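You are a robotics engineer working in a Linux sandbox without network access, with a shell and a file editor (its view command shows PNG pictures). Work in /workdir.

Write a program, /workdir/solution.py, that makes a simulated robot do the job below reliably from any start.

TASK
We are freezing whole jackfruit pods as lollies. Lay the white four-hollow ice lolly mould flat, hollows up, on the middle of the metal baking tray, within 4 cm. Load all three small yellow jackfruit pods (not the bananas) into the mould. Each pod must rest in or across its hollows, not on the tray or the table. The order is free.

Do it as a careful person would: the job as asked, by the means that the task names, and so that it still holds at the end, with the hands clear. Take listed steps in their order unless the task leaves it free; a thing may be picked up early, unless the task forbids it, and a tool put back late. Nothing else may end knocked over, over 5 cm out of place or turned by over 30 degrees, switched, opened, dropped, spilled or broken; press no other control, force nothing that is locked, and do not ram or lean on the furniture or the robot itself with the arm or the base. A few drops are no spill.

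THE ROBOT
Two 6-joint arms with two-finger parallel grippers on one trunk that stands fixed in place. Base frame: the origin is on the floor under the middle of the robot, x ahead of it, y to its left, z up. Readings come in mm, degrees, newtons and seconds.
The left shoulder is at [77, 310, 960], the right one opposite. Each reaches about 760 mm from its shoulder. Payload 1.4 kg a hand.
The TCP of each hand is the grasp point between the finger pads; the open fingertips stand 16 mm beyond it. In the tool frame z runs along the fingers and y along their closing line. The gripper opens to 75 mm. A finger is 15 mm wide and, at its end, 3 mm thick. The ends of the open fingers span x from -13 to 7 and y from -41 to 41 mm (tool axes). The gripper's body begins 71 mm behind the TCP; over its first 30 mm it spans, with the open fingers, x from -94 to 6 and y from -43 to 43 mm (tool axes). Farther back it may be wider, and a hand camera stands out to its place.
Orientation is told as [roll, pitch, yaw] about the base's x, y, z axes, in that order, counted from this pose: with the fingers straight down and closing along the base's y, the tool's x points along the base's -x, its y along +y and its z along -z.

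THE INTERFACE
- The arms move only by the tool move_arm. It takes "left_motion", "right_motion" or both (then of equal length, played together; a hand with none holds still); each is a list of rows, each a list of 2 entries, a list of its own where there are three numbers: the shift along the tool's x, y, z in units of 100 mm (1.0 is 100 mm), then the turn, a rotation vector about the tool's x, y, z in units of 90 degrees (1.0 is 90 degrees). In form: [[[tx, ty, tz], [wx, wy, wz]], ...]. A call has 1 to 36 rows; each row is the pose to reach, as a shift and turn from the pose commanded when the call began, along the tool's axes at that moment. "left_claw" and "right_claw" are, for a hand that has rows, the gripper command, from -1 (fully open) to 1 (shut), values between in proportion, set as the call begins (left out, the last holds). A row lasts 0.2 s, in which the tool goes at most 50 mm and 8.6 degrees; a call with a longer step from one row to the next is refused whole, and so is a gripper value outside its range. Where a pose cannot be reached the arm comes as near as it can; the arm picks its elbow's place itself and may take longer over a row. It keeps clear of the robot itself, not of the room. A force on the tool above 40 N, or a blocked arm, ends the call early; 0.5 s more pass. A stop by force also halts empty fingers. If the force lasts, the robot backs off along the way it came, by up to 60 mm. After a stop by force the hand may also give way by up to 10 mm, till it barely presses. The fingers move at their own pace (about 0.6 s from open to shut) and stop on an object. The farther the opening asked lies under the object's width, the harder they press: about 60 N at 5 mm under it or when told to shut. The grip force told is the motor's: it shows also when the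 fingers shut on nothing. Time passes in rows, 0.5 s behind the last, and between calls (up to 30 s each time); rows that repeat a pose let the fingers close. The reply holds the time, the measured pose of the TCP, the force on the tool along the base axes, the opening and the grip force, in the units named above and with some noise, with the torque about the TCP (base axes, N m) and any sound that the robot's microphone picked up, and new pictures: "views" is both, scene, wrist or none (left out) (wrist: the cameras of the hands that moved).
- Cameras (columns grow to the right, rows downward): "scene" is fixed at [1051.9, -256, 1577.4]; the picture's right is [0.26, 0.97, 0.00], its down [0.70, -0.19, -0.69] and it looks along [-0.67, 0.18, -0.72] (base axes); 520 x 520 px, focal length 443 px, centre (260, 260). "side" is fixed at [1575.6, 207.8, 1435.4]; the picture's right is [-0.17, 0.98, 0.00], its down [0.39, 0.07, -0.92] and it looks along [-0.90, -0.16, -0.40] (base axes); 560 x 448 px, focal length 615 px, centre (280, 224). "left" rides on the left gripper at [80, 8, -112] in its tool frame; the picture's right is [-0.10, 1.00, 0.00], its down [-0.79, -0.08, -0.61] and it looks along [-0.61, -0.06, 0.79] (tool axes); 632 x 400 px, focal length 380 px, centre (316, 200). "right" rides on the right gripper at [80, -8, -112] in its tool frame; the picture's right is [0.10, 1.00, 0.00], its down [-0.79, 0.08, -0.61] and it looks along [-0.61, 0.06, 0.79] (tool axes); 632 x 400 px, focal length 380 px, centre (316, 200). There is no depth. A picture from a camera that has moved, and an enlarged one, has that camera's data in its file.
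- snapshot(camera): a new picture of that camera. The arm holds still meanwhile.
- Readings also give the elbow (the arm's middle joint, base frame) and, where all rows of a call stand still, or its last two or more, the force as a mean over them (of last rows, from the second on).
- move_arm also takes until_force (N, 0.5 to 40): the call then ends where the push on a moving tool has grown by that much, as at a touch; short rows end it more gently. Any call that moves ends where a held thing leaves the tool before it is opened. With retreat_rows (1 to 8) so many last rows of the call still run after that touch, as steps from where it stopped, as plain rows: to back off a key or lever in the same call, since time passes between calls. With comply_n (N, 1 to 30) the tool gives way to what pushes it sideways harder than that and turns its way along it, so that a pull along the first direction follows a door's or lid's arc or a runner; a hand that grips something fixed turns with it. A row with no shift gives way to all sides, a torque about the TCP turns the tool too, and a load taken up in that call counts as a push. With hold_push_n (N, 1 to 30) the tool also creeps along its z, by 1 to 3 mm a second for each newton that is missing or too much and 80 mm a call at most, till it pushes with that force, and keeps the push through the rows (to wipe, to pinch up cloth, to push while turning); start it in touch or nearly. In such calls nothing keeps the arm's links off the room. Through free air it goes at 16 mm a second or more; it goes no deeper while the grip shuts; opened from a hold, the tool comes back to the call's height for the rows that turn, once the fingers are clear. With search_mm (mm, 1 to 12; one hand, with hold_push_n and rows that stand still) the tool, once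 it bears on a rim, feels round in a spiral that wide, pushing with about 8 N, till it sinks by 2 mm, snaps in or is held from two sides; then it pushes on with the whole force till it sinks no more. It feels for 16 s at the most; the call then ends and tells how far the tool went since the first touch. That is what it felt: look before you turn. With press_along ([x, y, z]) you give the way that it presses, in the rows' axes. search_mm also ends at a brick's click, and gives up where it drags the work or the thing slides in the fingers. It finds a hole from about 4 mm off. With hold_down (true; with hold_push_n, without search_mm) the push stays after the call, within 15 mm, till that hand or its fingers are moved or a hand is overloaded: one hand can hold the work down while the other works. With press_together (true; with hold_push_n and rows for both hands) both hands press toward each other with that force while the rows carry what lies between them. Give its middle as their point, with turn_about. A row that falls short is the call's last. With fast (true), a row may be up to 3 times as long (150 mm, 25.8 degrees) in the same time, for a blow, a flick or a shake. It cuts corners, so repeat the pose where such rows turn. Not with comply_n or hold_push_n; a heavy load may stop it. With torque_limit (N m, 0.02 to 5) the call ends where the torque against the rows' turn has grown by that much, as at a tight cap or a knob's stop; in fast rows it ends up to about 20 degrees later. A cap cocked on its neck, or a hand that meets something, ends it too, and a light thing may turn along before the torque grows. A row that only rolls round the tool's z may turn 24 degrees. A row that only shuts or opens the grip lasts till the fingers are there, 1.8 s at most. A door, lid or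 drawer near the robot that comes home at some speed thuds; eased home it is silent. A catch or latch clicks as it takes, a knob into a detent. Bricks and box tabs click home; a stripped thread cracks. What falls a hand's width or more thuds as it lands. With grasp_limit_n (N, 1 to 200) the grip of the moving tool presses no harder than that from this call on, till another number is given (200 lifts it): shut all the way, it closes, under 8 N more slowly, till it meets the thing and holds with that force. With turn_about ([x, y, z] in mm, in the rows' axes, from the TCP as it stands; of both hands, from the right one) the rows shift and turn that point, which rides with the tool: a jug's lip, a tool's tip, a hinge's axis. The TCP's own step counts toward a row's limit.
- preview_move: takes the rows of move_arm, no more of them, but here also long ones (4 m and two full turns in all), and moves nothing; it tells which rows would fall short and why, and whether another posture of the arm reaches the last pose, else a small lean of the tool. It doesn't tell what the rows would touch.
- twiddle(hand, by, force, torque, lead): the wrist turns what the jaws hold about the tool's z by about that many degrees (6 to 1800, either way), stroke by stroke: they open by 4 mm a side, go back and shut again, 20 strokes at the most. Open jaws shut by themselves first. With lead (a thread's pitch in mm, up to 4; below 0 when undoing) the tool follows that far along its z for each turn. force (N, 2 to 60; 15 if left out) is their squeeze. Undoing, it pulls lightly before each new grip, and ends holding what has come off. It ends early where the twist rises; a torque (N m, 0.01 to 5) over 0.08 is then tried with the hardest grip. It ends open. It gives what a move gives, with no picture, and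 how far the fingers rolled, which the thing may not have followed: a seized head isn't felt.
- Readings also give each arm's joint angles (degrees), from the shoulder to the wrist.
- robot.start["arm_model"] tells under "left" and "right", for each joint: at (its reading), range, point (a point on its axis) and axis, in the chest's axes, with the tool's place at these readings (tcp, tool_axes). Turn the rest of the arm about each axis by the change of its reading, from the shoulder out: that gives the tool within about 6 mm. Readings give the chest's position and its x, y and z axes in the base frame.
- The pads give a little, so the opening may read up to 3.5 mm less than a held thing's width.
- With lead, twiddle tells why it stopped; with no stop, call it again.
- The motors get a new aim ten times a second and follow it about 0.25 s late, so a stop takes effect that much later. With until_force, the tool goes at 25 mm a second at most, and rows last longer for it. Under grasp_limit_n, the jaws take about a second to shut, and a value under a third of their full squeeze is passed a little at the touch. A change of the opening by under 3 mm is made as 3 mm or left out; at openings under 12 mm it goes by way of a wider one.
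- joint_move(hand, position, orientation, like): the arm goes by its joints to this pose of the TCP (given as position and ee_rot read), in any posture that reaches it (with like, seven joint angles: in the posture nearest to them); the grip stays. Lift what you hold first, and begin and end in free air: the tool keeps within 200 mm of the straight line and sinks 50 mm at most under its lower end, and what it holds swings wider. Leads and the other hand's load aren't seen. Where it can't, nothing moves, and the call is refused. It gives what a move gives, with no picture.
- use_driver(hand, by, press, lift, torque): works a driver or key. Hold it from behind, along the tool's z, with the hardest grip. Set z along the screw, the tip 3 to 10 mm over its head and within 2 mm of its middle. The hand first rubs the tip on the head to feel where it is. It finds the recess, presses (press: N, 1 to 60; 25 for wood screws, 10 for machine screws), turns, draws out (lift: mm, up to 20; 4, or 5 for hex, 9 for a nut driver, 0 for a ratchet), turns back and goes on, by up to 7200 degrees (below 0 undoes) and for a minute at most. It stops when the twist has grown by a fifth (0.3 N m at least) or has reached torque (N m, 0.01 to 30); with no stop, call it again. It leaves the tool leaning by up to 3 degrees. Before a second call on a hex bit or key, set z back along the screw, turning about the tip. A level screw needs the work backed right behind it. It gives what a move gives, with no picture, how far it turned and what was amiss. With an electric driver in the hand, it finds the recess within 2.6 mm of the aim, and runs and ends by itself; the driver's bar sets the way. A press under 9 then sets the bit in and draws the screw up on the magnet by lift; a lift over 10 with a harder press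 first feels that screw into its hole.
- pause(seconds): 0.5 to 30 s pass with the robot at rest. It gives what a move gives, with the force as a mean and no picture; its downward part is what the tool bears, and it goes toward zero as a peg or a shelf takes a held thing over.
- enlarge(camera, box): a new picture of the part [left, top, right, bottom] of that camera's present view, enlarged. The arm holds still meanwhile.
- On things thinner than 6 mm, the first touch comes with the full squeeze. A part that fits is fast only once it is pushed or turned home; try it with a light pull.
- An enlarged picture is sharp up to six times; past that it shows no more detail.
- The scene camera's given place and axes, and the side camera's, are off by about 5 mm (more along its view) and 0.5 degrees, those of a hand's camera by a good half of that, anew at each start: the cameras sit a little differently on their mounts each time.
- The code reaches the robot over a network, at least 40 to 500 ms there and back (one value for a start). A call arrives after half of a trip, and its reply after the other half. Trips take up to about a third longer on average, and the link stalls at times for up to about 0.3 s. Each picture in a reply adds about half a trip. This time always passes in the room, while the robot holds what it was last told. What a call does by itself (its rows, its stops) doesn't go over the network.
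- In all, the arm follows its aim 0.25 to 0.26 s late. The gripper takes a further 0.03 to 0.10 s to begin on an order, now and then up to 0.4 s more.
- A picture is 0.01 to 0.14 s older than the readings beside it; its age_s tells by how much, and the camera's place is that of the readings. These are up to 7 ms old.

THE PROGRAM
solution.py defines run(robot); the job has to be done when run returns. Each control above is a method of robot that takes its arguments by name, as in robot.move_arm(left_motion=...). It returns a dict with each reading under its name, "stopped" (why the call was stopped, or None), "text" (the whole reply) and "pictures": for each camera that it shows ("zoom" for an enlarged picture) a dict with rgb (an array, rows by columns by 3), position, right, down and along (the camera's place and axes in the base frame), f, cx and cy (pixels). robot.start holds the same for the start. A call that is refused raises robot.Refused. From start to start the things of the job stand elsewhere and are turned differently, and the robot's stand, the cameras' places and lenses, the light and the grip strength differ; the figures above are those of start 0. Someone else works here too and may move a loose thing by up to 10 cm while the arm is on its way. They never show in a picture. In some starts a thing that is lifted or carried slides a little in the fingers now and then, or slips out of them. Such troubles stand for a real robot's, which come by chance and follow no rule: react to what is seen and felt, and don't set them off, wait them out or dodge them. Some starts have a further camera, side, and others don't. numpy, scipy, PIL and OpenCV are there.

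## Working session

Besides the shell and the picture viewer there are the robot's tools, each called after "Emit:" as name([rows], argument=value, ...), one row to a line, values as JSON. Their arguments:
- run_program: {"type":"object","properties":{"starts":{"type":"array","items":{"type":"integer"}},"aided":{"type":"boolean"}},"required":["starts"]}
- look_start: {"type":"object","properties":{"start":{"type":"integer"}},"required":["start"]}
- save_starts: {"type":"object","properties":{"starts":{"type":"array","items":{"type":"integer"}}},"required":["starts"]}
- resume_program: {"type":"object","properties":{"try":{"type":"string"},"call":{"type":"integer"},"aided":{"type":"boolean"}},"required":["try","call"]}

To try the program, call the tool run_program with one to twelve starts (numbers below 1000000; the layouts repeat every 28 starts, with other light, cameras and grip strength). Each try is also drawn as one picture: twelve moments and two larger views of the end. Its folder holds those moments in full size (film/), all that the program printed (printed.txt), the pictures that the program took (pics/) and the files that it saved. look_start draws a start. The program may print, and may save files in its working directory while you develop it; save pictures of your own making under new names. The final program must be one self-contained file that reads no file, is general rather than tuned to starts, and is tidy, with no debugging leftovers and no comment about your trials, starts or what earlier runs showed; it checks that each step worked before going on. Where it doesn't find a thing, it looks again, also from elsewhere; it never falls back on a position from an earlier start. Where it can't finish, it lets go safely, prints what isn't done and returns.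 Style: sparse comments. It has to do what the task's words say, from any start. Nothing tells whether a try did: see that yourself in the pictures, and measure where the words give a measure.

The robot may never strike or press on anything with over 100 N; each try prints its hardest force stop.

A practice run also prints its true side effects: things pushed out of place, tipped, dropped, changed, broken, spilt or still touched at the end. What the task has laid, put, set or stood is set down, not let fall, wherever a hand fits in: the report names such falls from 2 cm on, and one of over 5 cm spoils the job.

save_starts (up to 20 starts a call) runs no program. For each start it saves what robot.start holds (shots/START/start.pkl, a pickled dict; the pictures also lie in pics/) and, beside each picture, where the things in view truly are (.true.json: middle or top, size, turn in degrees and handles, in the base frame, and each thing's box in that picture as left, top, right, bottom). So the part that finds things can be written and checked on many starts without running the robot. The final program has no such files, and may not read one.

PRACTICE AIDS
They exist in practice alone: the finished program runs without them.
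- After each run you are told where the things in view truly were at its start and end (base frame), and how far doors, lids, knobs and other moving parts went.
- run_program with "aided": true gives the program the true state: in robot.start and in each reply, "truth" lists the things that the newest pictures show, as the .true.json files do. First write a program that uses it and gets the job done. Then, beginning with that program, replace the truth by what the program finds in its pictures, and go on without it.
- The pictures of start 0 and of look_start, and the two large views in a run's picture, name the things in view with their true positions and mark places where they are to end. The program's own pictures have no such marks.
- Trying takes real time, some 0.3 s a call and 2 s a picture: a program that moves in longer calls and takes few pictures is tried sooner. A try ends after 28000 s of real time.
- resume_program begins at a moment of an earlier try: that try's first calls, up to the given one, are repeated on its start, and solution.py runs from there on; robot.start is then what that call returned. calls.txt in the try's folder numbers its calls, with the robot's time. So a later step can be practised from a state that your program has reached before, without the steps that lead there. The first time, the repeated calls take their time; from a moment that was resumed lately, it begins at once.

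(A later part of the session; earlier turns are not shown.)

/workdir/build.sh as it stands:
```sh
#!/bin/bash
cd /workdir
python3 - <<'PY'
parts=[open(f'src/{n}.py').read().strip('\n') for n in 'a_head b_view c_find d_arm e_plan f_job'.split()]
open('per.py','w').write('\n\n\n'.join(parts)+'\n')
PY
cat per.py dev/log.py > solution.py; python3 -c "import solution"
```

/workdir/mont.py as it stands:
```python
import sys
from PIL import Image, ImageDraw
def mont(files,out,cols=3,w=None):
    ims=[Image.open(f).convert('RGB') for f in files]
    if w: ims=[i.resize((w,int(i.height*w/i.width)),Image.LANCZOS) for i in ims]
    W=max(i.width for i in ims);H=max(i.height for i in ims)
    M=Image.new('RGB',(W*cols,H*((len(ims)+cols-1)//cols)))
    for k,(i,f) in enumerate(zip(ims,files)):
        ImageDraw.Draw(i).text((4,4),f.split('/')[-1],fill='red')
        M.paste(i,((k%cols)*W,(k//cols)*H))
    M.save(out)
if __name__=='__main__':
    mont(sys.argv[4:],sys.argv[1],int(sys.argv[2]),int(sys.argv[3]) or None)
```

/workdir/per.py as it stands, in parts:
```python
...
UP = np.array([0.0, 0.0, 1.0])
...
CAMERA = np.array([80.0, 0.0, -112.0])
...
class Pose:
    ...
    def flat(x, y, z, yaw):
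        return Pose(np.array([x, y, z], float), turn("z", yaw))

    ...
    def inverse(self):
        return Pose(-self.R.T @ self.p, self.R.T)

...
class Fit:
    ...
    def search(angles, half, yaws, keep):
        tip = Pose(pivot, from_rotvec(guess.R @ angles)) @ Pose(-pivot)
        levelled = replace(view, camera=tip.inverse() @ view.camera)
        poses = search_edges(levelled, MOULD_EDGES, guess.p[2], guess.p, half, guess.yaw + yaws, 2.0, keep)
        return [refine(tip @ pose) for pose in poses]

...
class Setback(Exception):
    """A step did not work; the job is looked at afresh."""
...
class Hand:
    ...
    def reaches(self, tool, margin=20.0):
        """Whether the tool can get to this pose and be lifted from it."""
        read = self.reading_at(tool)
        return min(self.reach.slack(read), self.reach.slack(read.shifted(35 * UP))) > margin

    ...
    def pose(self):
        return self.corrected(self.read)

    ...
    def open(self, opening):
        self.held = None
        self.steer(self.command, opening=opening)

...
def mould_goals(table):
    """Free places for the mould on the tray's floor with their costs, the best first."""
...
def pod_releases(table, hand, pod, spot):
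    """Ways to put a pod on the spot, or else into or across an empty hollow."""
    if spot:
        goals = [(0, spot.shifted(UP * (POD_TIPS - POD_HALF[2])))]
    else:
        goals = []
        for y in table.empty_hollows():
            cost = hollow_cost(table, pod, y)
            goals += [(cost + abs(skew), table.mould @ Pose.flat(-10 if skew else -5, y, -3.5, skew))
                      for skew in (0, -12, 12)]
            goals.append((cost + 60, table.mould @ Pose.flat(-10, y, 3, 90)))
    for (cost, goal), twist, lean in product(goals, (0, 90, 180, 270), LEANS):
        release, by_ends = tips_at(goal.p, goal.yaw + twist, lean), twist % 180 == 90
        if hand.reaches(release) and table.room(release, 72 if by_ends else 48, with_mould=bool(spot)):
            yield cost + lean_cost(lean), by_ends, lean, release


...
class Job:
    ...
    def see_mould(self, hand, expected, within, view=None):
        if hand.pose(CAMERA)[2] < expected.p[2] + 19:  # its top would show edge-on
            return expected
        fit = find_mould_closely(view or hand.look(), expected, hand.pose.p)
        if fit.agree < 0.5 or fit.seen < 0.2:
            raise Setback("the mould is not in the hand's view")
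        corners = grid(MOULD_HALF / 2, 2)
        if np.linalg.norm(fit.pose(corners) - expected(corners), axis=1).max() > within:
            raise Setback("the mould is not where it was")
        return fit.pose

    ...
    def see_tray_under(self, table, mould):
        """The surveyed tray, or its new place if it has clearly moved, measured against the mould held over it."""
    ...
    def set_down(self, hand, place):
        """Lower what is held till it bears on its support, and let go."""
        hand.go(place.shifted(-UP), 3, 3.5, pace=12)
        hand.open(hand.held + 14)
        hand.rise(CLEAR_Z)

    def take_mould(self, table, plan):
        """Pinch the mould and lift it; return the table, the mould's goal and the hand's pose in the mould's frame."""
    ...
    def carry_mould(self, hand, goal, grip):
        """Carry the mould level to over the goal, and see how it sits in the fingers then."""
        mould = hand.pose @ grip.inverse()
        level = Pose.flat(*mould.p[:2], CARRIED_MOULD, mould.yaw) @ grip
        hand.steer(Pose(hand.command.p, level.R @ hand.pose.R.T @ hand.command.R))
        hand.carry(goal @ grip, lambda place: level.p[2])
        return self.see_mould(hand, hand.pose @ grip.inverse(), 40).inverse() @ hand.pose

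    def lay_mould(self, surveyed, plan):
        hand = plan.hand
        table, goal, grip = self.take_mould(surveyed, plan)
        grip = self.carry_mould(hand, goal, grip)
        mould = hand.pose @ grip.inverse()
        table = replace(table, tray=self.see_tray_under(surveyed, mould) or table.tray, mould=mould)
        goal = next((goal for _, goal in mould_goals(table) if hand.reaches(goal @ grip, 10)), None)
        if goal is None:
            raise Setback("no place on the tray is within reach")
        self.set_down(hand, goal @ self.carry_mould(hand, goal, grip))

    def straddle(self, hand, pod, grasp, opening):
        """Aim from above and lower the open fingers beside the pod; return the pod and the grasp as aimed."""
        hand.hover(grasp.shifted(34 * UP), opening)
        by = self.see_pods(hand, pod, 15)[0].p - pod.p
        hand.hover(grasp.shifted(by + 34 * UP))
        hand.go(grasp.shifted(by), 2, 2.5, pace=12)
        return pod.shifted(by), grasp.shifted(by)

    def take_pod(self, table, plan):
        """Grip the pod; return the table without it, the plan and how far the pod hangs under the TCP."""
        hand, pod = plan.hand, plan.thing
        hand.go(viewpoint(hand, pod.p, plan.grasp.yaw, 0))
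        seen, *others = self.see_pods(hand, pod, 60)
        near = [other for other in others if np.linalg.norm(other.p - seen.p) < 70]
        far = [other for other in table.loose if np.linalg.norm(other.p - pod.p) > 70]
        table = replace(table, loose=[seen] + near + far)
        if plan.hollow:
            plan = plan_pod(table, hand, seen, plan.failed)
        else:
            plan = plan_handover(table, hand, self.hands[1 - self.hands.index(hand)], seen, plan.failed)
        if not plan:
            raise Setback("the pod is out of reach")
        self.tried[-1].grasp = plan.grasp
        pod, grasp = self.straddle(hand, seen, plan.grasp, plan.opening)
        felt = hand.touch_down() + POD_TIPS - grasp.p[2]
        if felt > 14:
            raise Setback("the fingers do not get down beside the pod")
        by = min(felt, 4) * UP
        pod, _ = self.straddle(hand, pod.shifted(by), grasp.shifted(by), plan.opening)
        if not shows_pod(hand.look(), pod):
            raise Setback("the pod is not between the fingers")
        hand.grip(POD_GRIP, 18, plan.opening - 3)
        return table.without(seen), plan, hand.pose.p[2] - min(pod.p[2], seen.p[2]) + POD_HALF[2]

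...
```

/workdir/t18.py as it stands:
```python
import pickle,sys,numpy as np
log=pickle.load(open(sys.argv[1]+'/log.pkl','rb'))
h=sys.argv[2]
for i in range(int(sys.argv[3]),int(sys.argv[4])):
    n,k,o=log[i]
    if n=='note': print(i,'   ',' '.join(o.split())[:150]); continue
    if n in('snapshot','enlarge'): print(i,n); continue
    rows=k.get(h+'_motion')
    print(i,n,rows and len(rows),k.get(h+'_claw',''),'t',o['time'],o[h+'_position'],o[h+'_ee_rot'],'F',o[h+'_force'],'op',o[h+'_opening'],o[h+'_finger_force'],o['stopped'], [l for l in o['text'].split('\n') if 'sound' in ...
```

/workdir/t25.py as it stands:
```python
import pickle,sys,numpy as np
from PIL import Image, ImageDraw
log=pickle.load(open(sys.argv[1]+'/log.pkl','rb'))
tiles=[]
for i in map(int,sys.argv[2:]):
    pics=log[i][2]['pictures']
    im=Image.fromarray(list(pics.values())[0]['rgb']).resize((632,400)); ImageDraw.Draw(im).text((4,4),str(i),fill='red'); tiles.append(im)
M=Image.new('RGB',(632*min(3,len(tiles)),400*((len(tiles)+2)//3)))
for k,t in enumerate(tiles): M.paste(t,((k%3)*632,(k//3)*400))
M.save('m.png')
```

```bash
cd /workdir && cat > t36.py <<'EOF'
import pickle,sys,glob,re,numpy as np
R=[]
for d in sorted(sum((glob.glob(f'runs/{p}_start*') for p in sys.argv[1:]),[])):
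    cur=None; loaded=[]; last=None
    for l in open(d+'/notes.txt'):
        l=l.split(' ',1)[1]
        m=re.match(r'go (\w+) \[(.*?)\] yaw (\S+) tilt (\S+)',l)
        if m: last=(np.array(m.group(2).split(),float),float(m.group(3)),float(m.group(4)))
        if l.startswith('touch_down'): cur=dict(felt=float(l.split()[2])+4.5-last[0][2],lean=last[2],yaw=last[1],h=l.split()[1][0])
        if l.startswith('grip') and cur and 'RAISED' not in l: cur['op']=float(l.split()[2])
        if l.startswith('empty') and cur: cur['rl']=last[2]
        if l.startswith('survey') and 'loaded' in l:
            L=eval(re.search(r'loaded (\[.*\]) rel',l).group(1)); new=[p for p in L if all(abs(p[1]-q[1])>20 for q in loaded)]
            if cur and 'rl' in cur and new and cur['op']<33.3 and abs(cur['yaw'])>45: R.append((cur['lean'],cur['h'],round(cur['felt'],1),cur['rl'],new[0][0],d[5:]))
            loaded=L; cur=None
for r in sorted(R): print(*r)
EOF
python3 t36.py 016 019 022 | column -c 200; for s in 187 202 171 230; do echo $s; grep -E 'survey|RAISED|SHORT|next_step|BUMP' runs/022_start$s/notes.txt | grep -vE 'go RAISED|advance RAISED' | cut -c1-150; done
```

```text
187
14 survey ===== off 351.4 loose 3 loaded [] rel [ 18.3 349.4]
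15 next_step MOULD left cost 102 grasp [636.9 456.3 826.8] yaw 0.6 tilt 36.0 o48 release [625.3 107.  830.8] yaw 0.4 tilt 36.0 False
107 survey ===== off 25.4 loose 3 loaded [] rel [ 5.6 -0.2]
108 next_step POD left cost 148 grasp [508.7 245.4 821.7] yaw 80.8 tilt 18.0 o62 release [628.8  82.9 843.3] yaw -11.0 tilt 36.0 True
166 move_pod RAISED Setback('the mould is not where it was')
206 survey ===== off 89.5 loose 3 loaded [] rel [-49.7  39. ]
207 next_step MOULD left cost 87 grasp [567.5  90.1 830.5] yaw 0.7 tilt 39.0 o48 release [623.9  51.2 830.5] yaw 0.5 tilt 39.0 False
271 survey ===== off 25.9 loose 3 loaded [] rel [5.1 0.3]
272 next_step POD right cost 157 grasp [ 531.8 -247.4  821.8] yaw -9.4 tilt 24.0 o62 release [627.2 -41.8 842.7] yaw 12.6 tilt 42.0 True
368 survey ===== off 25.9 loose 2 loaded [[6.0, -31.0, 9.0]] rel [5.1 0.5]
369 next_step POD right cost 173 grasp [ 553.1 -340.3  821.8] yaw 11.9 tilt 21.0 o62 release [ 628.6 -102.3  843. ] yaw 12.6 tilt 39.0 True
468 survey ===== off 25.1 loose 1 loaded [[5.0, -93.0, 10.0], [6.0, -32.0, 9.0]] rel [5.9 0.6]
469 next_step POD left cost 201 grasp [506.6 244.8 821.7] yaw 87.9 tilt 18.0 o62 release [626.9  84.1 843.3] yaw -10.7 tilt 36.0 True
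561 survey ===== off 24.8 loose 0 loaded [[3.0, 89.0, -6.0], [5.0, -93.0, 9.0], [6.0, -32.0, 9.0]] rel [6.2 0.9]
202
12 survey ===== off 349.9 loose 3 loaded [] rel [ 23.7 347.5]
13 next_step MOULD left cost 298 grasp [642.6 314.3 826.2] yaw -0.1 tilt 42.0 o48 release [583.  -15.2 830.2] yaw 0.1 tilt 42.0 False
106 survey ===== off 66.2 loose 3 loaded [] rel [-31.8  20. ]
107 next_step MOULD right cost 52 grasp [ 589.3 -133.3  831. ] yaw -1.5 tilt 33.0 o48 release [ 627.6 -153.4  831. ] yaw -0.3 tilt 33.0 False
170 survey ===== off 28.0 loose 3 loaded [] rel [3.  1.4]
171 next_step POD right cost 118 grasp [ 532.1 -388.3  821.7] yaw -14.1 tilt 18.0 o62 release [ 633.5 -182.9  843.3] yaw -0.1 tilt 36.0 True
265 survey ===== off 27.3 loose 2 loaded [[6.0, -31.0, 2.0]] rel [3.7 1.4]
266 next_step POD right cost 144 grasp [ 550.6 -481.4  821.8] yaw 8.6 tilt 21.0 o62 release [ 635.2 -243.9  843.5] yaw 0.1 tilt 33.0 True
367 survey ===== off 27.2 loose 1 loaded [[6.0, -31.0, 2.0], [8.0, -91.0, -5.0]] rel [3.8 1.1]
368 next_step POD right cost 160 grasp [512.1  98.4 820.4] yaw 79.3 tilt 45.0 o62 release [ 633.7 -122.6  843. ] yaw 0.1 tilt 39.0 True
403 move_pod RAISED Setback('the pod is not between the fingers')
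417 survey ===== off 27.2 loose 1 loaded [[8.0, -91.0, -5.0], [6.0, -31.0, 2.0]] rel [3.8 1.1]
418 next_step POD left cost 483 grasp [557.4 205.7 821.8] yaw -70.9 tilt 24.0 o62 release [571.9  92.5 821.6] yaw 7.1 tilt 30.0 False
459 move_pod RAISED Setback('the left hand lost what it held')
473 survey ===== off 27.2 loose 1 loaded [[6.0, -31.0, 2.0], [8.0, -91.0, -5.0]] rel [3.8 1.1]
474 next_step POD left cost 488 grasp [571.3 141.2 821.8] yaw -42.8 tilt 24.0 o75.0 release [578.5 100.1 821.5] yaw -53.1 tilt 33.0 False
533 survey ===== off 27.2 loose 1 loaded [[8.0, -91.0, -6.0], [6.0, -31.0, 2.0]] rel [3.8 1.1]
534 next_step POD right cost 164 grasp [579.4  84.1 819.6] yaw 40.0 tilt 51.0 o62 release [ 633.7 -122.6  843. ] yaw 0.1 tilt 39.0 True
634 survey ===== off 27.1 loose 0 loaded [[-3.0, 30.0, -1.0], [6.0, -31.0, 1.0], [8.0, -92.0, -4.0]] rel [3.9 1. ]
171
14 survey ===== off 352.1 loose 3 loaded [] rel [ 18.6 350. ]
15 next_step MOULD left cost 23 grasp [503.3 397.9 827.1] yaw 0.5 tilt 15.0 o48 release [491.2  47.9 831.1] yaw 0.4 tilt 15.0 False
40 lay_mould RAISED Setback("the mould is not in the hand's view")
48 go left [501.5 397.3 826. ] yaw 0.9 tilt 15.4 miss [ 0.6  0.2 15. ] open 15.5 lag -27.4 SHORT
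64 survey ===== off 351.7 loose 3 loaded [] rel [ 17.5 349.7]
65 next_step MOULD left cost 48 grasp [502.1 397.7 827.1] yaw 0.5 tilt 15.0 o48 release [491.1  48.1 831.1] yaw 0.5 tilt 15.0 False
97 lay_mould RAISED Setback('the left hand lost what it held')
111 survey ===== off 310.9 loose 3 loaded [] rel [ 13.1 309. ]
112 next_step MOULD left cost 23 grasp [497.7 363.7 827.1] yaw 0.8 tilt 15.0 o48 release [491.   54.8 831.1] yaw 0.7 tilt 15.0 False
197 survey ===== off 25.2 loose 3 loaded [] rel [6.4 5.9]
198 next_step POD left cost 93 grasp [371.4 307.3 820.5] yaw 78.8 tilt 0.0 o62 release [500.9  84.2 843.6] yaw 0.5 tilt 15.0 True
295 survey ===== off 25.2 loose 2 loaded [[2.0, 29.0, -0.0]] rel [6.5 5.9]
296 next_step POD right cost 106 grasp [ 396.1 -190.2  821.3] yaw -9.9 tilt 9.0 o62 release [498.2  23.4 843.7] yaw 0.5 tilt 27.0 True
392 survey ===== off 25.2 loose 1 loaded [[2.0, 29.0, -0.0], [6.0, -33.0, -3.0]] rel [6.4 5.7]
393 next_step POD right cost 122 grasp [ 418.8 -281.2  820.5] yaw 10.2 tilt 0.0 o62 release [501.  -37.6 843.7] yaw 0.4 tilt 18.0 True
468 go right [493.7 -31.8 839.5] yaw 0.7 tilt 18.2 miss [1.5 2.7 7. ] open 33.6 lag -18.2 SHORT
508 survey ===== off 25.2 loose 0 loaded [[2.0, 29.0, -1.0], [8.0, -94.0, -3.0], [6.0, -34.0, -0.0]] rel [6.6 5.4]
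230
12 survey ===== off 351.0 loose 3 loaded [] rel [ 18.3 349. ]
13 next_step MOULD left cost 298 grasp [636.7 316.5 826.2] yaw 0.4 tilt 42.0 o48 release [582.2 -14.9 830.2] yaw 0.6 tilt 42.0 False
38 lay_mould RAISED Setback("the mould is not in the hand's view")
62 survey ===== off 352.6 loose 3 loaded [] rel [  8.5 349.9]
63 next_step MOULD left cost 341 grasp [634.7 317.6 825.9] yaw -3.8 tilt 45.0 o48 release [581.7 -15.  829.9] yaw 0.6 tilt 45.0 False
153 survey ===== off 51.7 loose 3 loaded [] rel [-17.5  17.8]
154 next_step MOULD right cost 52 grasp [ 603.5 -131.8  831. ] yaw -0.1 tilt 33.0 o48 release [ 627.5 -149.5  831. ] yaw 0.6 tilt 33.0 False
218 survey ===== off 36.1 loose 3 loaded [] rel [-5.  -1.5]
219 next_step MOULD right cost 81 grasp [ 615.3 -151.3  830.8] yaw 0.9 tilt 36.0 o48 release [ 626.9 -149.7  830.8] yaw 0.5 tilt 36.0 False
283 survey ===== off 36.4 loose 3 loaded [] rel [-5.3 -0.9]
284 next_step MOULD right cost 106 grasp [ 615.  -150.7  830.8] yaw 0.6 tilt 36.0 o48 release [ 626.9 -149.7  830.8] yaw 0.6 tilt 36.0 False
349 survey ===== off 36.8 loose 3 loaded [] rel [-5.8 -0.8]
350 next_step POD right cost 113 grasp [ 534.5 -388.   821.6] yaw -11.3 tilt 15.0 o62 release [ 625.7 -181.   843.5] yaw 0.8 tilt 33.0 True
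394 move_pod RAISED Setback('the right hand lost what it held')
408 survey ===== off 40.5 loose 3 loaded [] rel [-9.5  2.6]
409 next_step POD right cost 133 grasp [ 553.2 -480.6  821.8] yaw 8.9 tilt 21.0 o62 release [ 625.7 -181.   843.5] yaw 0.8 tilt 33.0 True
444 move_pod RAISED Setback('the pod is not between the fingers')
458 survey ===== off 36.8 loose 3 loaded [] rel [-5.8 -0.8]
459 next_step POD right cost 133 grasp [ 622.7 -475.5  821.3] yaw 6.5 tilt 36.0 o62 release [ 625.7 -181.   843.5] yaw 0.8 tilt 33.0 True
563 survey ===== off 36.8 loose 2 loaded [[0.0, -34.0, -1.0]] rel [-5.8 -1. ]
564 next_step POD right cost 148 grasp [509.7  99.4 820.4] yaw 81.8 tilt 45.0 o62 release [ 624.2 -120.6  843.3] yaw 0.8 tilt 36.0 True
668 survey ===== off 36.3 loose 1 loaded [[-6.0, 28.0, 1.0], [0.0, -34.0, -2.0]] rel [-5.2 -1.5]
669 next_step POD right cost 171 grasp [ 528.8 -371.2  821.6] yaw -0.9 tilt 15.0 o62 release [ 627.4 -242.8  843.5] yaw 0.9 tilt 33.0 True
759 survey ===== off 36.3 loose 0 loaded [[-6.0, 28.0, 1.0], [-0.0, -93.0, 0.0], [0.0, -34.0, -1.0]] rel [-5.3 -1. ]bash: column: command not found
Exception ignored on flushing sys.stdout:
BrokenPipeError: [Errno 32] Broken pipe
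```

```bash
cd /workdir && python3 t36.py 016 019 022 | paste - - - | cut -c1-150; awk '$1>=28 && $1<=50' runs/022_start171/notes.txt | grep -vE 'learn|find_pods' | cut -c1-130;  awk '$1>=28 && $1<=39' runs/022_start230/notes.txt | grep -vE 'learn|find_pods' | cut -c1-130; awk '$1>=236 && $1<=271' runs/022_start230/notes.txt | grep -vE 'learn|find_pods|snap|adv' | cut -c1-130
```

```text
0.0 l -3.0 18.7 3.0 019_start152	0.0 l -2.1 14.9 5.0 019_start160	0.0 l -1.9 15.0 -0.0 016_start132
0.0 l -1.6 9.1 -1.0 019_start154	0.0 l -0.8 14.7 5.0 022_start194	0.0 l -0.6 14.8 -2.0 016_start115
0.0 l -0.2 11.8 2.0 022_start171	6.0 l -1.3 23.8 -3.0 022_start177	6.0 l -0.9 23.8 2.0 016_start113
6.0 l 0.3 23.8 3.0 022_start169	9.0 l -1.3 27.3 6.0 016_start117	12.0 l -0.3 30.2 4.0 019_start156
15.0 l -1.3 32.7 3.0 019_start142	15.0 l -1.1 33.1 -0.0 016_start114	18.0 l -0.8 35.9 3.0 022_start187
18.0 l -0.6 36.0 -7.0 016_start131	24.0 r 3.2 17.7 -1.0 022_start185	24.0 r 8.9 9.2 -11.0 016_start119
33.0 r 6.2 20.7 -1.0 019_start150	36.0 r 3.4 29.9 -2.0 022_start190	36.0 r 3.5 30.3 -11.0 022_start218
36.0 r 4.1 26.9 -11.0 019_start140	36.0 r 5.7 24.2 -13.0 019_start148	39.0 r 3.8 20.5 -1.0 016_start129
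42.0 r 3.1 36.4 -8.0 019_start158	42.0 r 4.8 42.4 -5.0 019_start146	42.0 r 7.7 30.1 -18.0 016_start116
45.0 r 4.6 39.3 -5.0 022_start174	45.0 r 7.3 32.9 -17.0 019_start144	48.0 r 4.8 39.3 -6.0 022_start230
28 go left [500.9 396.1 859. ] yaw 0.8 tilt 15.0 miss [2.7 1.4 4.8] open 48.0 lag -6.3 
31 go left [500.9 396.1 827. ] yaw 0.8 tilt 15.0 miss [0.6 0.5 0.7] open 48.0 lag -6.1 
32 [snapshot] 
33 find_mould_closely [520.  396.3 825.8] yaw 0.8 tilt 0.1 agree 0.77 seen 0.70 0.5s
35 grip left 18.2
37 go left [501.5 397.3 859.2] yaw 0.9 tilt 15.4 miss [-4.8 -0.9 -1.9] open 15.5 lag 12.6 
38 [snapshot] 
39 find_mould_closely [507.7 393.2 850.4] yaw -1.1 tilt 3.7 agree 0.38 seen 0.74 1.6s
40 lay_mould RAISED Setback("the mould is not in the hand's view")
42 go left [496.7 396.4 867. ] yaw 0.9 tilt 13.6 miss [ 0.6  0.2 -0.9] open 15.5 lag 13.5 
44 go left [501.5 397.3 867. ] yaw 0.9 tilt 15.4 miss [-4.3 -0.8  0.2] open 15.5 lag 13.0 
45 advance left ok
48 go left [501.5 397.3 826. ] yaw 0.9 tilt 15.4 miss [ 0.6  0.2 15. ] open 15.5 lag -27.4 SHORT
50 open left 32.2 32.5
30 go left [646.3 315.1 825. ] yaw 1.7 tilt 48.1 miss [-0.7 -0.   1.8] open 48.0 lag -9.4 
32 grip left 7.6
35 go left [646.6 314.7 858.8] yaw 1.9 tilt 48.5 miss [-1.1  0.5  0.6] open 7.6 lag 20.6 
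36 [snapshot] 
37 find_mould_closely [718.  230.7 844.6] yaw 9.3 tilt 8.1 agree 0.38 seen 0.78 1.6s
38 lay_mould RAISED Setback("the mould is not in the hand's view")
237 find_mould_closely [ 644.  -151.9  829.6] yaw 0.4 tilt 0.0 agree 0.80 seen 0.78 0.0s
239 grip right 18.1
242 go right [ 620.6 -152.   859.5] yaw 0.3 tilt 36.4 miss [0.  0.9 0.8] open 18.1 lag 18.6 
244 find_mould_closely [ 643.5 -151.4  859. ] yaw 1.3 tilt 0.4 agree 0.78 seen 0.74 0.6s
246 go right [ 620.6 -151.   859.4] yaw 0.4 tilt 36.3 miss [0.  0.  0.9] open 18.1 lag 18.5 
249 go right [ 632.2 -148.   859.4] yaw -0.4 tilt 36.0 miss [-5.   0.2  2.1] open 18.1 lag -2.7 
252 find_mould_closely [ 650.2 -147.9  859.9] yaw 0.9 tilt 0.4 agree 0.80 seen 0.73 0.0s
253 [enlarge] 
254 find_tray [ 625.8 -154.8  818. ] yaw 0.2 tilt 0.0 agree 0.55 seen 1.00 0.7s
255 find_mould [ 655.2 -149.8  859.9] yaw 1.3 tilt 0.0 agree 0.64 seen 0.92 0.5s
257 go right [ 626.4 -148.2  859.5] yaw -0.2 tilt 34.9 miss [ 0.   0.  -2.9] open 18.1 lag 2.2 
261 go right [ 623.2 -147.3  859.5] yaw -0.5 tilt 35.8 miss [2.2 0.5 8.8] open 18.1 lag 13.5 
264 find_mould_closely [ 648.2 -146.9  866.8] yaw 0.5 tilt 0.7 agree 0.78 seen 0.74 0.0s
266 go right [ 623.5 -147.4  830.6] yaw -0.5 tilt 35.8 miss [-2.9 -1.5  0.6] open 18.1 lag -0.7 
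268 open right 32.1 32.1
270 go right [ 620.5 -148.9  885. ] yaw -0.6 tilt 35.2 miss [-2.3 -1.5  2. ] open 32.1 lag 11.4 
271 lay_mould ok
```

```bash
cd /workdir && python3 t25.py runs/022_start171 32 38 && cp m.png m1.png && python3 t25.py runs/022_start230 36 253 && python3 mont.py m2.png 1 1264 m1.png m.png; python3 t18.py runs/022_start171 left 34 38 | cut -c1-150
```

```text
34 move_arm 2 1.0 t 21.8 [501.3, 397.2, 824.4] [1.6, -12.8, 1.7] F [-1.5, -0.6, 2.5] op 18.2 36.1 None []
35     grip left 18.2
36 move_arm 4  t 23.8 [496.5, 396.3, 855.0] [1.2, -11.0, 1.8] F [-1.6, -1.4, -3.0] op 15.5 33.9 None []
37     go left [501.5 397.3 859.2] yaw 0.9 tilt 15.4 miss [-4.8 -0.9 -1.9] open 15.5 lag 12.6
```

View /workdir/m2.png

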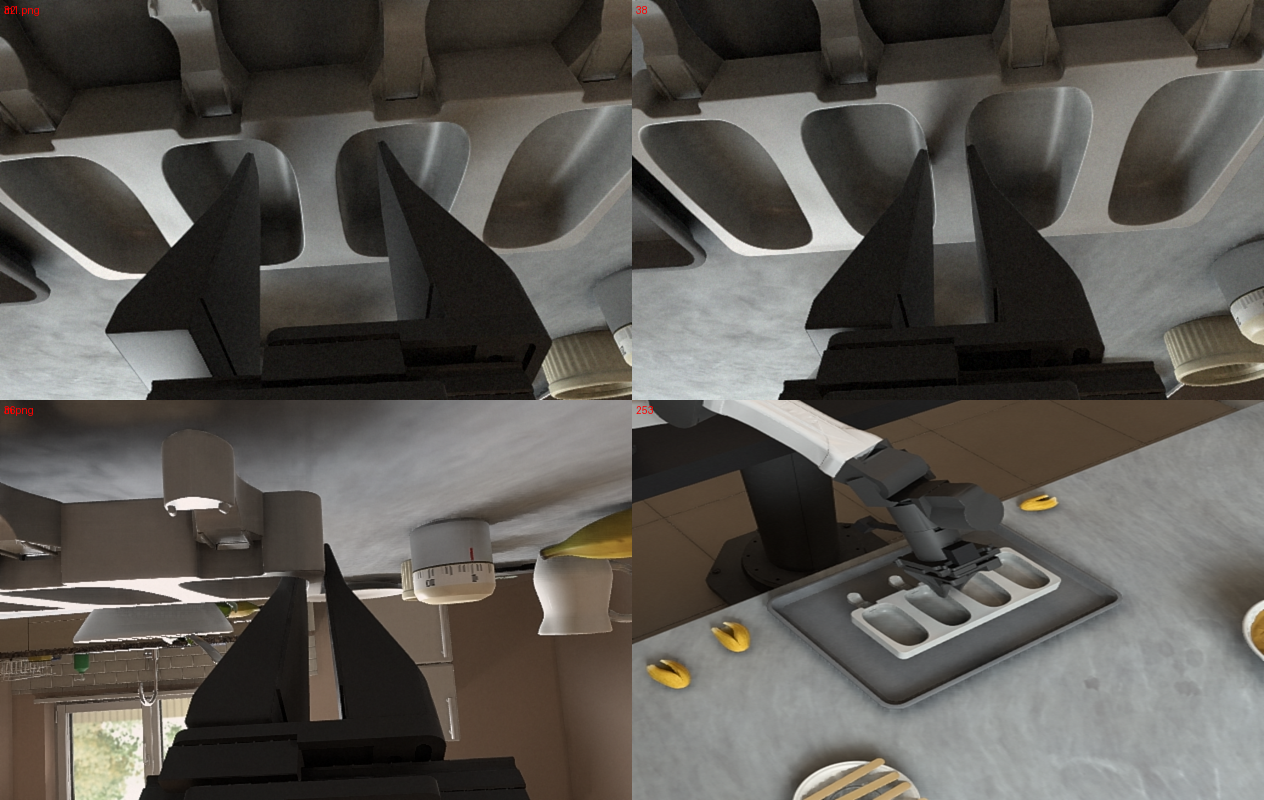

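```bash
cd /workdir && cat > t37.py <<'EOF'
import pickle,sys,glob,re,numpy as np
V=lambda l:np.array(re.search(r'\[(.*?)\]',l).group(1).split(),float)
A=[]
for d in sorted(sum((glob.glob(f'runs/{p}_start*') for p in sys.argv[1:]),[])):
    if d.endswith('162'): continue
    st=None; fixed=None; done=None; prev=''
    for l in open(d+'/notes.txt'):
        l=l.split(' ',1)[1]
        if l.startswith('next_step'): st=dict(sv=fixed,seen=[],held=None,go=None) if 'MOULD' in l else None; first=True
        if l.startswith('find_mould ') and prev.startswith(('[enlarge','find_tray')):
            if st and 'end' not in st: 
                if st['held'] is None: st['held']=st['seen'][-1]-V(l); st['ag']=float(l.split('agree')[1].split()[0])
            elif prev.startswith('[enlarge') and fixed_first: fixed=V(l); fixed_first=False
        if l.startswith('go ') and '270.' in l[:22] or l.startswith('[start'): fixed_first=True
        if st and 'end' not in st:
            if l.startswith('find_mould_closely'): st['seen'].append(V(l)); st['at']=st['go']
            if l.startswith('grip'): st['pick']=st['seen'][-1]-st['sv']
            if l.startswith('go ') and 'RAISED' not in l: st['go']=V(l)+V(l.split('miss')[1])
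            if l.startswith('open') and 'pick' in st: st['end']=st['seen'][-1]+st['go']-st['at']
        if l.startswith('survey') and st and 'end' in st and st['held'] is not None:
            t=(st['end']-fixed)[:2]; a=st['pick'][:2]-t; b=st['held'][:2]-t
            far=np.linalg.norm(st['end']-st['sv'])>150
            if np.linalg.norm(a)<45: A.append((far,*a,*b,st['ag']))
            st=None
        prev=l
A=np.array(A)
for far in (1,0):
    a=A[A[:,0]==far]; print('far' if far else 'near',len(a))
    for n,e in (('pick',a[:,1:3]),('held',a[:,3:5]),('mean',(a[:,1:3]+a[:,3:5])/2)): print('  ',n,'mean',e.mean(0).round(1),'sd',e.std(0).round(1),'max',abs(e).max(0).round(1))
print(A[abs(A[:,3])>5].round(1))
EOF
python3 t37.py 011 016 019 022
```

```text
far 29
   pick mean [1.  2.2] sd [ 3.4 11.2] max [ 8.5 38. ]
   held mean [-1.9  0. ] sd [2.7 2.4] max [7.6 6.2]
   mean mean [-0.5  1.1] sd [2.4 6.2] max [ 7.4 19.3]
near 17
   pick mean [-1.4  0.4] sd [3.8 1.9] max [16.4  3.5]
   held mean [-3.9 -0.5] sd [4.2 6.2] max [14.1 20.6]
   mean mean [-2.7 -0. ] sd [2.9 3.3] max [ 9.9 10.8]
[[  0.   -0.9   3.1  -7.   -1.1   0.7]
 [  1.   -8.5   4.3  -6.4  -6.2   0.8]
 [  0.   -2.   -1.1 -14.1 -20.6   0.4]
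 [  1.    2.   15.3  -7.6   3.    0.5]
 [  1.   -2.7  -2.9  -5.9  -1.4   0.7]
 [  1.    1.8  -7.3  -6.2   0.3   0.7]
 [  0.   -0.5   0.3  -9.   -0.3   0.6]
 [  0.    0.3  -2.4  -9.    0.5   0.6]
 [  0.    0.   -0.9  -8.9  -0.7   0.6]]
```

```bash
cd /workdir && python3 - <<'EOF'
def sub(f,a,b):
    s=open(f).read(); assert s.count(a)==1,(f,a,s.count(a)); open(f,'w').write(s.replace(a,b))
sub('src/f_job.py','if hand.pose(CAMERA)[2] < expected.p[2] + 19:','if expected.inverse()(hand.pose(CAMERA))[2] < 19:')
s=open('src/f_job.py').read()
a=s.index('    def lay_mould'); b=s.index('    def straddle')
s=s[:a]+'''    def lay_mould(self, surveyed, plan):
        hand = plan.hand
        table, goal, grip = self.take_mould(surveyed, plan)
        grip = self.carry_mould(hand, goal, grip)
        if np.linalg.norm(goal.p - table.mould.p) > 120:  # over a long way the hand's errors change
            mould = hand.pose @ grip.inverse()
            table = replace(table, tray=self.see_tray_under(surveyed, mould) or table.tray, mould=mould)
            goal = next((goal for _, goal in mould_goals(table) if hand.reaches(goal @ grip, 10)), None)
            if goal is None:
                raise Setback("no place on the tray is within reach")
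            grip = self.carry_mould(hand, goal, grip)
        self.set_down(hand, goal @ grip)

'''+s[b:]
open('src/f_job.py','w').write(s)
sub('src/f_job.py','by = min(felt, 4) * UP','by = min(felt, 4 + grasp.tilt / 10) * UP')
sub('src/e_plan.py','Pose.flat(-10 if skew else -5, y, -3.5, skew)','Pose.flat(-10 if skew else -3, y, -3.5, skew)')
EOF
./build.sh; awk 'length>120' per.py; python3 t15.py 2>&1 | grep -cE 'FAIL'
```

```text
0
```

Emit:
run_program(starts=[258,256,246,243,286,284,252,259,269,254,274,314])

```text
start 258: the program ran to its end; ended at 27 s after 14 calls; force stops 0; side effects: none; picture: runs/023_start258/film.png
truly, at the start (base frame, mm): ice lolly mould middle [651.0, 200.0, 813.0], turned -90.0 degrees; tray top [630.0, -150.0, 804.0], turned -90.0 degrees; jackfruit pod middle [539.0, -387.0, 810.0], turned 0.0 degrees; jackfruit pod middle [518.0, 111.0, 810.0], turned -90.0 degrees; jackfruit pod middle [559.0, -480.0, 811.0], turned 0.0 degrees; baking tray middle [630.0, -150.0, 809.0], turned -90.0 degrees
truly, at the end (base frame, mm): ice lolly mould middle [737.0, 188.0, 813.0], turned -90.0 degrees; tray top [630.0, -150.0, 804.0], turned -90.0 degrees; jackfruit pod middle [539.0, -387.0, 810.0], turned 0.0 degrees; jackfruit pod middle [518.0, 111.0, 810.0], turned -90.0 degrees; jackfruit pod middle [559.0, -480.0, 811.0], turned 0.0 degrees
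truly, parts that move: cutlery drawer slides from 0 (shut) to 340 (open) mm: 0 at the start, 0 to 0 on the way, 0 at the end; dial turns from 0 (shut) to 355 (open) degrees: 0 at the start, 0 to 0 on the way, 0 at the end
Starting afresh: the mould is not where it was
Not done: the mould does not lie on the middle of the tray; only 0 of 3 pods are in the mould

start 256: the program ran to its end; ended at 255 s after 175 calls; force stops 0; side effects: none; picture: runs/023_start256/film.png
truly, at the start (base frame, mm): ice lolly mould middle [601.0, 250.0, 813.0], turned -90.0 degrees; tray top [580.0, -100.0, 804.0], turned -90.0 degrees; jackfruit pod middle [489.0, -337.0, 810.0], turned 0.0 degrees; jackfruit pod middle [468.0, 161.0, 810.0], turned -90.0 degrees; jackfruit pod middle [509.0, -430.0, 811.0], turned 0.0 degrees; baking tray middle [580.0, -100.0, 809.0], turned -90.0 degrees
truly, at the end (base frame, mm): ice lolly mould middle [586.0, -96.0, 817.0], turned -90.0 degrees; tray top [580.0, -100.0, 804.0], turned -90.0 degrees; jackfruit pod middle [609.0, -125.0, 816.0], turned 4.0 degrees; jackfruit pod middle [592.0, -67.0, 815.0], turned -169.0 degrees; jackfruit pod middle [606.0, -188.0, 816.0], turned -9.0 degrees
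truly, parts that move: cutlery drawer slides from 0 (shut) to 340 (open) mm: 0 at the start, 0 to 0 on the way, 0 at the end; dial turns from 0 (shut) to 355 (open) degrees: 0 at the start, 0 to 0 on the way, 0 at the end; linen drawer slides from 0 (shut) to 340 (open) mm: 0 at the start, 0 to 0 on the way, 0 at the end
Done: the mould is on the tray with all three pods in it.

start 246: the program ran to its end; ended at 291 s after 190 calls; force stops 0; side effects: jackfruit pod was let fall 2 cm into its place; picture: runs/023_start246/film.png
truly, at the start (base frame, mm): ice lolly mould middle [601.0, 200.0, 813.0], turned -90.0 degrees; tray top [580.0, -150.0, 804.0], turned -90.0 degrees; jackfruit pod middle [489.0, -387.0, 810.0], turned 0.0 degrees; jackfruit pod middle [468.0, 111.0, 810.0], turned -90.0 degrees; jackfruit pod middle [509.0, -480.0, 811.0], turned 0.0 degrees; baking tray middle [580.0, -150.0, 809.0], turned -90.0 degrees
truly, at the end (base frame, mm): ice lolly mould middle [586.0, -148.0, 817.0], turned -96.0 degrees; tray top [580.0, -150.0, 804.0], turned -90.0 degrees; jackfruit pod middle [606.0, -179.0, 816.0], turned 1.0 degrees; jackfruit pod middle [604.0, -123.0, 815.0], turned -162.0 degrees; jackfruit pod middle [599.0, -243.0, 816.0], turned -15.0 degrees
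truly, parts that move: cutlery drawer slides from 0 (shut) to 340 (open) mm: 0 at the start, 0 to 0 on the way, 0 at the end; dial turns from 0 (shut) to 355 (open) degrees: 0 at the start, 0 to 0 on the way, 0 at the end; linen drawer slides from 0 (shut) to 340 (open) mm: 0 at the start, 0 to 0 on the way, 0 at the end
Starting afresh: the right hand lost what it held
While letting go: the right arm stopped: stopped in row 1 (right hand): the held thing left the tool; the commanded pose is now the measured one
Done: the mould is on the tray with all three pods in it.

start 243: the program ran to its end; ended at 332 s after 198 calls; force stops 0; side effects: none; picture: runs/023_start243/film.png
truly, at the start (base frame, mm): ice lolly mould middle [651.0, 350.0, 813.0], turned -90.0 degrees; tray top [630.0, 0.0, 804.0], turned -90.0 degrees; jackfruit pod middle [539.0, -237.0, 810.0], turned 0.0 degrees; jackfruit pod middle [518.0, 261.0, 810.0], turned -90.0 degrees; jackfruit pod middle [559.0, -330.0, 811.0], turned 0.0 degrees; baking tray middle [630.0, 0.0, 809.0], turned -90.0 degrees
truly, at the end (base frame, mm): ice lolly mould middle [637.0, 1.0, 817.0], turned -90.0 degrees; tray top [630.0, 0.0, 804.0], turned -90.0 degrees; jackfruit pod middle [660.0, -28.0, 816.0], turned 4.0 degrees; jackfruit pod middle [645.0, 90.0, 815.0], turned 177.0 degrees; jackfruit pod middle [651.0, -91.0, 816.0], turned -3.0 degrees
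truly, parts that move: cutlery drawer slides from 0 (shut) to 340 (open) mm: 0 at the start, 0 to 0 on the way, 0 at the end; dial turns from 0 (shut) to 355 (open) degrees: 0 at the start, 0 to 0 on the way, 0 at the end; linen drawer slides from 0 (shut) to 340 (open) mm: 0 at the start, 0 to 0 on the way, 0 at the end
Starting afresh: the left hand lost what it held
Done: the mould is on the tray with all three pods in it.

start 286: the program ran to its end; ended at 118 s after 74 calls; force stops 0; side effects: none; picture: runs/023_start286/film.png
truly, at the start (base frame, mm): ice lolly mould middle [651.0, 200.0, 813.0], turned -90.0 degrees; tray top [630.0, -150.0, 804.0], turned -90.0 degrees; jackfruit pod middle [539.0, -387.0, 810.0], turned 0.0 degrees; jackfruit pod middle [518.0, 111.0, 810.0], turned -90.0 degrees; jackfruit pod middle [559.0, -480.0, 811.0], turned 0.0 degrees; baking tray middle [630.0, -150.0, 809.0], turned -90.0 degrees
truly, at the end (base frame, mm): ice lolly mould middle [703.0, 251.0, 813.0], turned -95.0 degrees; tray top [630.0, -150.0, 804.0], turned -90.0 degrees; jackfruit pod middle [539.0, -387.0, 810.0], turned 0.0 degrees; jackfruit pod middle [727.0, 280.0, 811.0], turned 8.0 degrees; jackfruit pod middle [559.0, -480.0, 811.0], turned 0.0 degrees
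truly, parts that move: cutlery drawer slides from 0 (shut) to 340 (open) mm: 0 at the start, 0 to 0 on the way, 0 at the end; dial turns from 0 (shut) to 355 (open) degrees: 0 at the start, 0 to 0 on the way, 0 at the end
Starting afresh: the left hand lost what it held
Starting afresh: the mould is not where it was
Not done: the mould does not lie on the middle of the tray; only 1 of 3 pods are in the mould

start 284: the program ran to its end; ended at 321 s after 230 calls; force stops 0; side effects: none; picture: runs/023_start284/film.png
truly, at the start (base frame, mm): ice lolly mould middle [601.0, 250.0, 813.0], turned -90.0 degrees; tray top [580.0, -100.0, 804.0], turned -90.0 degrees; jackfruit pod middle [489.0, -337.0, 810.0], turned 0.0 degrees; jackfruit pod middle [468.0, 161.0, 810.0], turned -90.0 degrees; jackfruit pod middle [509.0, -430.0, 811.0], turned 0.0 degrees; baking tray middle [580.0, -100.0, 809.0], turned -90.0 degrees
truly, at the end (base frame, mm): ice lolly mould middle [587.0, -99.0, 817.0], turned -91.0 degrees; tray top [580.0, -100.0, 804.0], turned -90.0 degrees; jackfruit pod middle [609.0, -129.0, 816.0], turned 7.0 degrees; jackfruit pod middle [603.0, -9.0, 815.0], turned -2.0 degrees; jackfruit pod middle [608.0, -192.0, 816.0], turned -13.0 degrees
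truly, parts that move: cutlery drawer slides from 0 (shut) to 340 (open) mm: 0 at the start, 0 to 0 on the way, 0 at the end; dial turns from 0 (shut) to 355 (open) degrees: 0 at the start, 0 to 0 on the way, 0 at the end; linen drawer slides from 0 (shut) to 340 (open) mm: 0 at the start, 0 to 0 on the way, 0 at the end
Starting afresh: the pod is not between the fingers
Starting afresh: the pod is not where it was
Done: the mould is on the tray with all three pods in it.

start 252: the program ran to its end; ended at 267 s after 182 calls; force stops 0; side effects: none; picture: runs/023_start252/film.png
truly, at the start (base frame, mm): ice lolly mould middle [551.0, 250.0, 813.0], turned -90.0 degrees; tray top [530.0, -100.0, 804.0], turned -90.0 degrees; jackfruit pod middle [439.0, -337.0, 810.0], turned 0.0 degrees; jackfruit pod middle [418.0, 161.0, 810.0], turned -90.0 degrees; jackfruit pod middle [459.0, -430.0, 811.0], turned 0.0 degrees; baking tray middle [530.0, -100.0, 809.0], turned -90.0 degrees; linen drawer middle [607.0, -295.0, 698.0], slid to 0.0 (shut 0.0, open 340.0)
truly, at the end (base frame, mm): ice lolly mould middle [530.0, -101.0, 817.0], turned -90.0 degrees; tray top [530.0, -100.0, 804.0], turned -90.0 degrees; jackfruit pod middle [550.0, -130.0, 816.0], turned 7.0 degrees; jackfruit pod middle [540.0, -72.0, 815.0], turned -168.0 degrees; jackfruit pod middle [549.0, -194.0, 816.0], turned -7.0 degrees
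truly, parts that move: linen drawer slides from 0 (shut) to 340 (open) mm: 0 at the start, 0 to 0 on the way, 0 at the end; cutlery drawer slides from 0 (shut) to 340 (open) mm: 0 at the start, 0 to 0 on the way, 0 at the end; dial turns from 0 (shut) to 355 (open) degrees: 0 at the start, 0 to 0 on the way, 0 at the end
Starting afresh: the pod is not where it was
Done: the mould is on the tray with all three pods in it.

start 259: the program ran to its end; ended at 234 s after 171 calls; force stops 0; side effects: none; picture: runs/023_start259/film.png
truly, at the start (base frame, mm): ice lolly mould middle [501.0, 250.0, 813.0], turned -90.0 degrees; tray top [480.0, -100.0, 804.0], turned -90.0 degrees; jackfruit pod middle [389.0, -337.0, 810.0], turned 0.0 degrees; jackfruit pod middle [368.0, 161.0, 810.0], turned -90.0 degrees; jackfruit pod middle [409.0, -430.0, 811.0], turned 0.0 degrees; baking tray middle [480.0, -100.0, 809.0], turned -90.0 degrees; kitchen timer middle [670.0, 470.0, 817.0], turned -102.0 degrees; cutlery drawer middle [557.0, 295.0, 698.0], slid to 0.0 (shut 0.0, open 340.0); linen drawer middle [557.0, -295.0, 698.0], slid to 0.0 (shut 0.0, open 340.0)
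truly, at the end (base frame, mm): ice lolly mould middle [483.0, -105.0, 817.0], turned -90.0 degrees; tray top [480.0, -100.0, 804.0], turned -90.0 degrees; jackfruit pod middle [502.0, -134.0, 816.0], turned 7.0 degrees; jackfruit pod middle [490.0, -77.0, 815.0], turned -173.0 degrees; jackfruit pod middle [500.0, -198.0, 816.0], turned -10.0 degrees; linen drawer middle [557.0, -295.0, 698.0], slid to 0.0 (shut 0.0, open 340.0); lolly stick middle [664.0, -385.0, 821.0], turned -87.0 degrees; baking tray middle [480.0, -100.0, 809.0], turned -90.0 degrees; lolly stick middle [684.0, -385.0, 821.0], turned -92.0 degrees
truly, parts that move: cutlery drawer slides from 0 (shut) to 340 (open) mm: 0 at the start, 0 to 0 on the way, 0 at the end; linen drawer slides from 0 (shut) to 340 (open) mm: 0 at the start, 0 to 0 on the way, 0 at the end; dial turns from 0 (shut) to 355 (open) degrees: 0 at the start, 0 to 0 on the way, 0 at the end
Starting afresh: the pod is not where it was
Done: the mould is on the tray with all three pods in it.

start 269: the program ran to its end; ended at 209 s after 165 calls; force stops 0; side effects: none; picture: runs/023_start269/film.png
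truly, at the start (base frame, mm): ice lolly mould middle [551.0, 200.0, 813.0], turned -90.0 degrees; tray top [530.0, -150.0, 804.0], turned -90.0 degrees; jackfruit pod middle [439.0, -387.0, 810.0], turned 0.0 degrees; jackfruit pod middle [418.0, 111.0, 810.0], turned -90.0 degrees; jackfruit pod middle [459.0, -480.0, 811.0], turned 0.0 degrees; baking tray middle [530.0, -150.0, 809.0], turned -90.0 degrees; linen drawer middle [607.0, -345.0, 698.0], slid to 0.0 (shut 0.0, open 340.0); lolly stick middle [714.0, -435.0, 821.0], turned -87.0 degrees; lolly stick middle [734.0, -435.0, 821.0], turned -92.0 degrees
truly, at the end (base frame, mm): ice lolly mould middle [535.0, -154.0, 817.0], turned -90.0 degrees; tray top [530.0, -150.0, 804.0], turned -90.0 degrees; jackfruit pod middle [556.0, -183.0, 816.0], turned 6.0 degrees; jackfruit pod middle [543.0, -124.0, 815.0], turned -171.0 degrees; jackfruit pod middle [555.0, -246.0, 816.0], turned -14.0 degrees; baking tray middle [530.0, -150.0, 809.0], turned -90.0 degrees
truly, parts that move: linen drawer slides from 0 (shut) to 340 (open) mm: 0 at the start, 0 to 0 on the way, 0 at the end; cutlery drawer slides from 0 (shut) to 340 (open) mm: 0 at the start, 0 to 0 on the way, 0 at the end; dial turns from 0 (shut) to 355 (open) degrees: 0 at the start, 0 to 0 on the way, 0 at the end
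Done: the mould is on the tray with all three pods in it.

start 254: the program ran to its end; ended at 258 s after 182 calls; force stops 0; side effects: none; picture: runs/023_start254/film.png
truly, at the start (base frame, mm): ice lolly mould middle [601.0, 300.0, 813.0], turned -90.0 degrees; tray top [580.0, -50.0, 804.0], turned -90.0 degrees; jackfruit pod middle [489.0, -287.0, 810.0], turned 0.0 degrees; jackfruit pod middle [468.0, 211.0, 810.0], turned -90.0 degrees; jackfruit pod middle [509.0, -380.0, 811.0], turned 0.0 degrees; baking tray middle [580.0, -50.0, 809.0], turned -90.0 degrees
truly, at the end (base frame, mm): ice lolly mould middle [591.0, -61.0, 817.0], turned -90.0 degrees; tray top [580.0, -50.0, 804.0], turned -90.0 degrees; jackfruit pod middle [613.0, -89.0, 816.0], turned 10.0 degrees; jackfruit pod middle [606.0, 29.0, 815.0], turned -169.0 degrees; jackfruit pod middle [615.0, -153.0, 816.0], turned -10.0 degrees
truly, parts that move: cutlery drawer slides from 0 (shut) to 340 (open) mm: 0 at the start, 0 to 0 on the way, 0 at the end; dial turns from 0 (shut) to 355 (open) degrees: 0 at the start, 0 to 0 on the way, 0 at the end; linen drawer slides from 0 (shut) to 340 (open) mm: 0 at the start, 0 to 0 on the way, 0 at the end
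Starting afresh: the left hand lost what it held
While letting go: the left arm stopped: stopped in row 1 (left hand): the held thing left the tool; the commanded pose is now the measured one
Done: the mould is on the tray with all three pods in it.

start 274: the program ran to its end; ended at 327 s after 201 calls; force stops 0; side effects: none; picture: runs/023_start274/film.png
truly, at the start (base frame, mm): ice lolly mould middle [601.0, 200.0, 813.0], turned -90.0 degrees; tray top [580.0, -150.0, 804.0], turned -90.0 degrees; jackfruit pod middle [489.0, -387.0, 810.0], turned 0.0 degrees; jackfruit pod middle [468.0, 111.0, 810.0], turned -90.0 degrees; jackfruit pod middle [509.0, -480.0, 811.0], turned 0.0 degrees; baking tray middle [580.0, -150.0, 809.0], turned -90.0 degrees; linen drawer middle [657.0, -345.0, 698.0], slid to 0.0 (shut 0.0, open 340.0)
truly, at the end (base frame, mm): ice lolly mould middle [584.0, -154.0, 817.0], turned -90.0 degrees; tray top [580.0, -150.0, 804.0], turned -90.0 degrees; jackfruit pod middle [607.0, -183.0, 816.0], turned 5.0 degrees; jackfruit pod middle [595.0, -124.0, 815.0], turned -169.0 degrees; jackfruit pod middle [605.0, -245.0, 816.0], turned -9.0 degrees
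truly, parts that move: linen drawer slides from 0 (shut) to 340 (open) mm: 0 at the start, 0 to 0 on the way, 0 at the end; cutlery drawer slides from 0 (shut) to 340 (open) mm: 0 at the start, 0 to 0 on the way, 0 at the end; dial turns from 0 (shut) to 355 (open) degrees: 0 at the start, 0 to 0 on the way, 0 at the end
Done: the mould is on the tray with all three pods in it.

start 314: the program ran to its end; ended at 261 s after 205 calls; force stops 0; side effects: none; picture: runs/023_start314/film.png
truly, at the start (base frame, mm): ice lolly mould middle [651.0, 200.0, 813.0], turned -90.0 degrees; tray top [630.0, -150.0, 804.0], turned -90.0 degrees; jackfruit pod middle [539.0, -387.0, 810.0], turned 0.0 degrees; jackfruit pod middle [518.0, 111.0, 810.0], turned -90.0 degrees; jackfruit pod middle [559.0, -480.0, 811.0], turned 0.0 degrees; baking tray middle [630.0, -150.0, 809.0], turned -90.0 degrees
truly, at the end (base frame, mm): ice lolly mould middle [634.0, -152.0, 817.0], turned -89.0 degrees; tray top [630.0, -150.0, 804.0], turned -90.0 degrees; jackfruit pod middle [657.0, -181.0, 816.0], turned 10.0 degrees; jackfruit pod middle [644.0, -123.0, 815.0], turned -165.0 degrees; jackfruit pod middle [660.0, -245.0, 816.0], turned -11.0 degrees
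truly, parts that move: cutlery drawer slides from 0 (shut) to 340 (open) mm: 0 at the start, 0 to 0 on the way, 0 at the end; dial turns from 0 (shut) to 355 (open) degrees: 0 at the start, 0 to 0 on the way, 0 at the end; linen drawer slides from 0 (shut) to 340 (open) mm: 0 at the start, 0 to 0 on the way, 0 at the end
Done: the mould is on the tray with all three pods in it.
```

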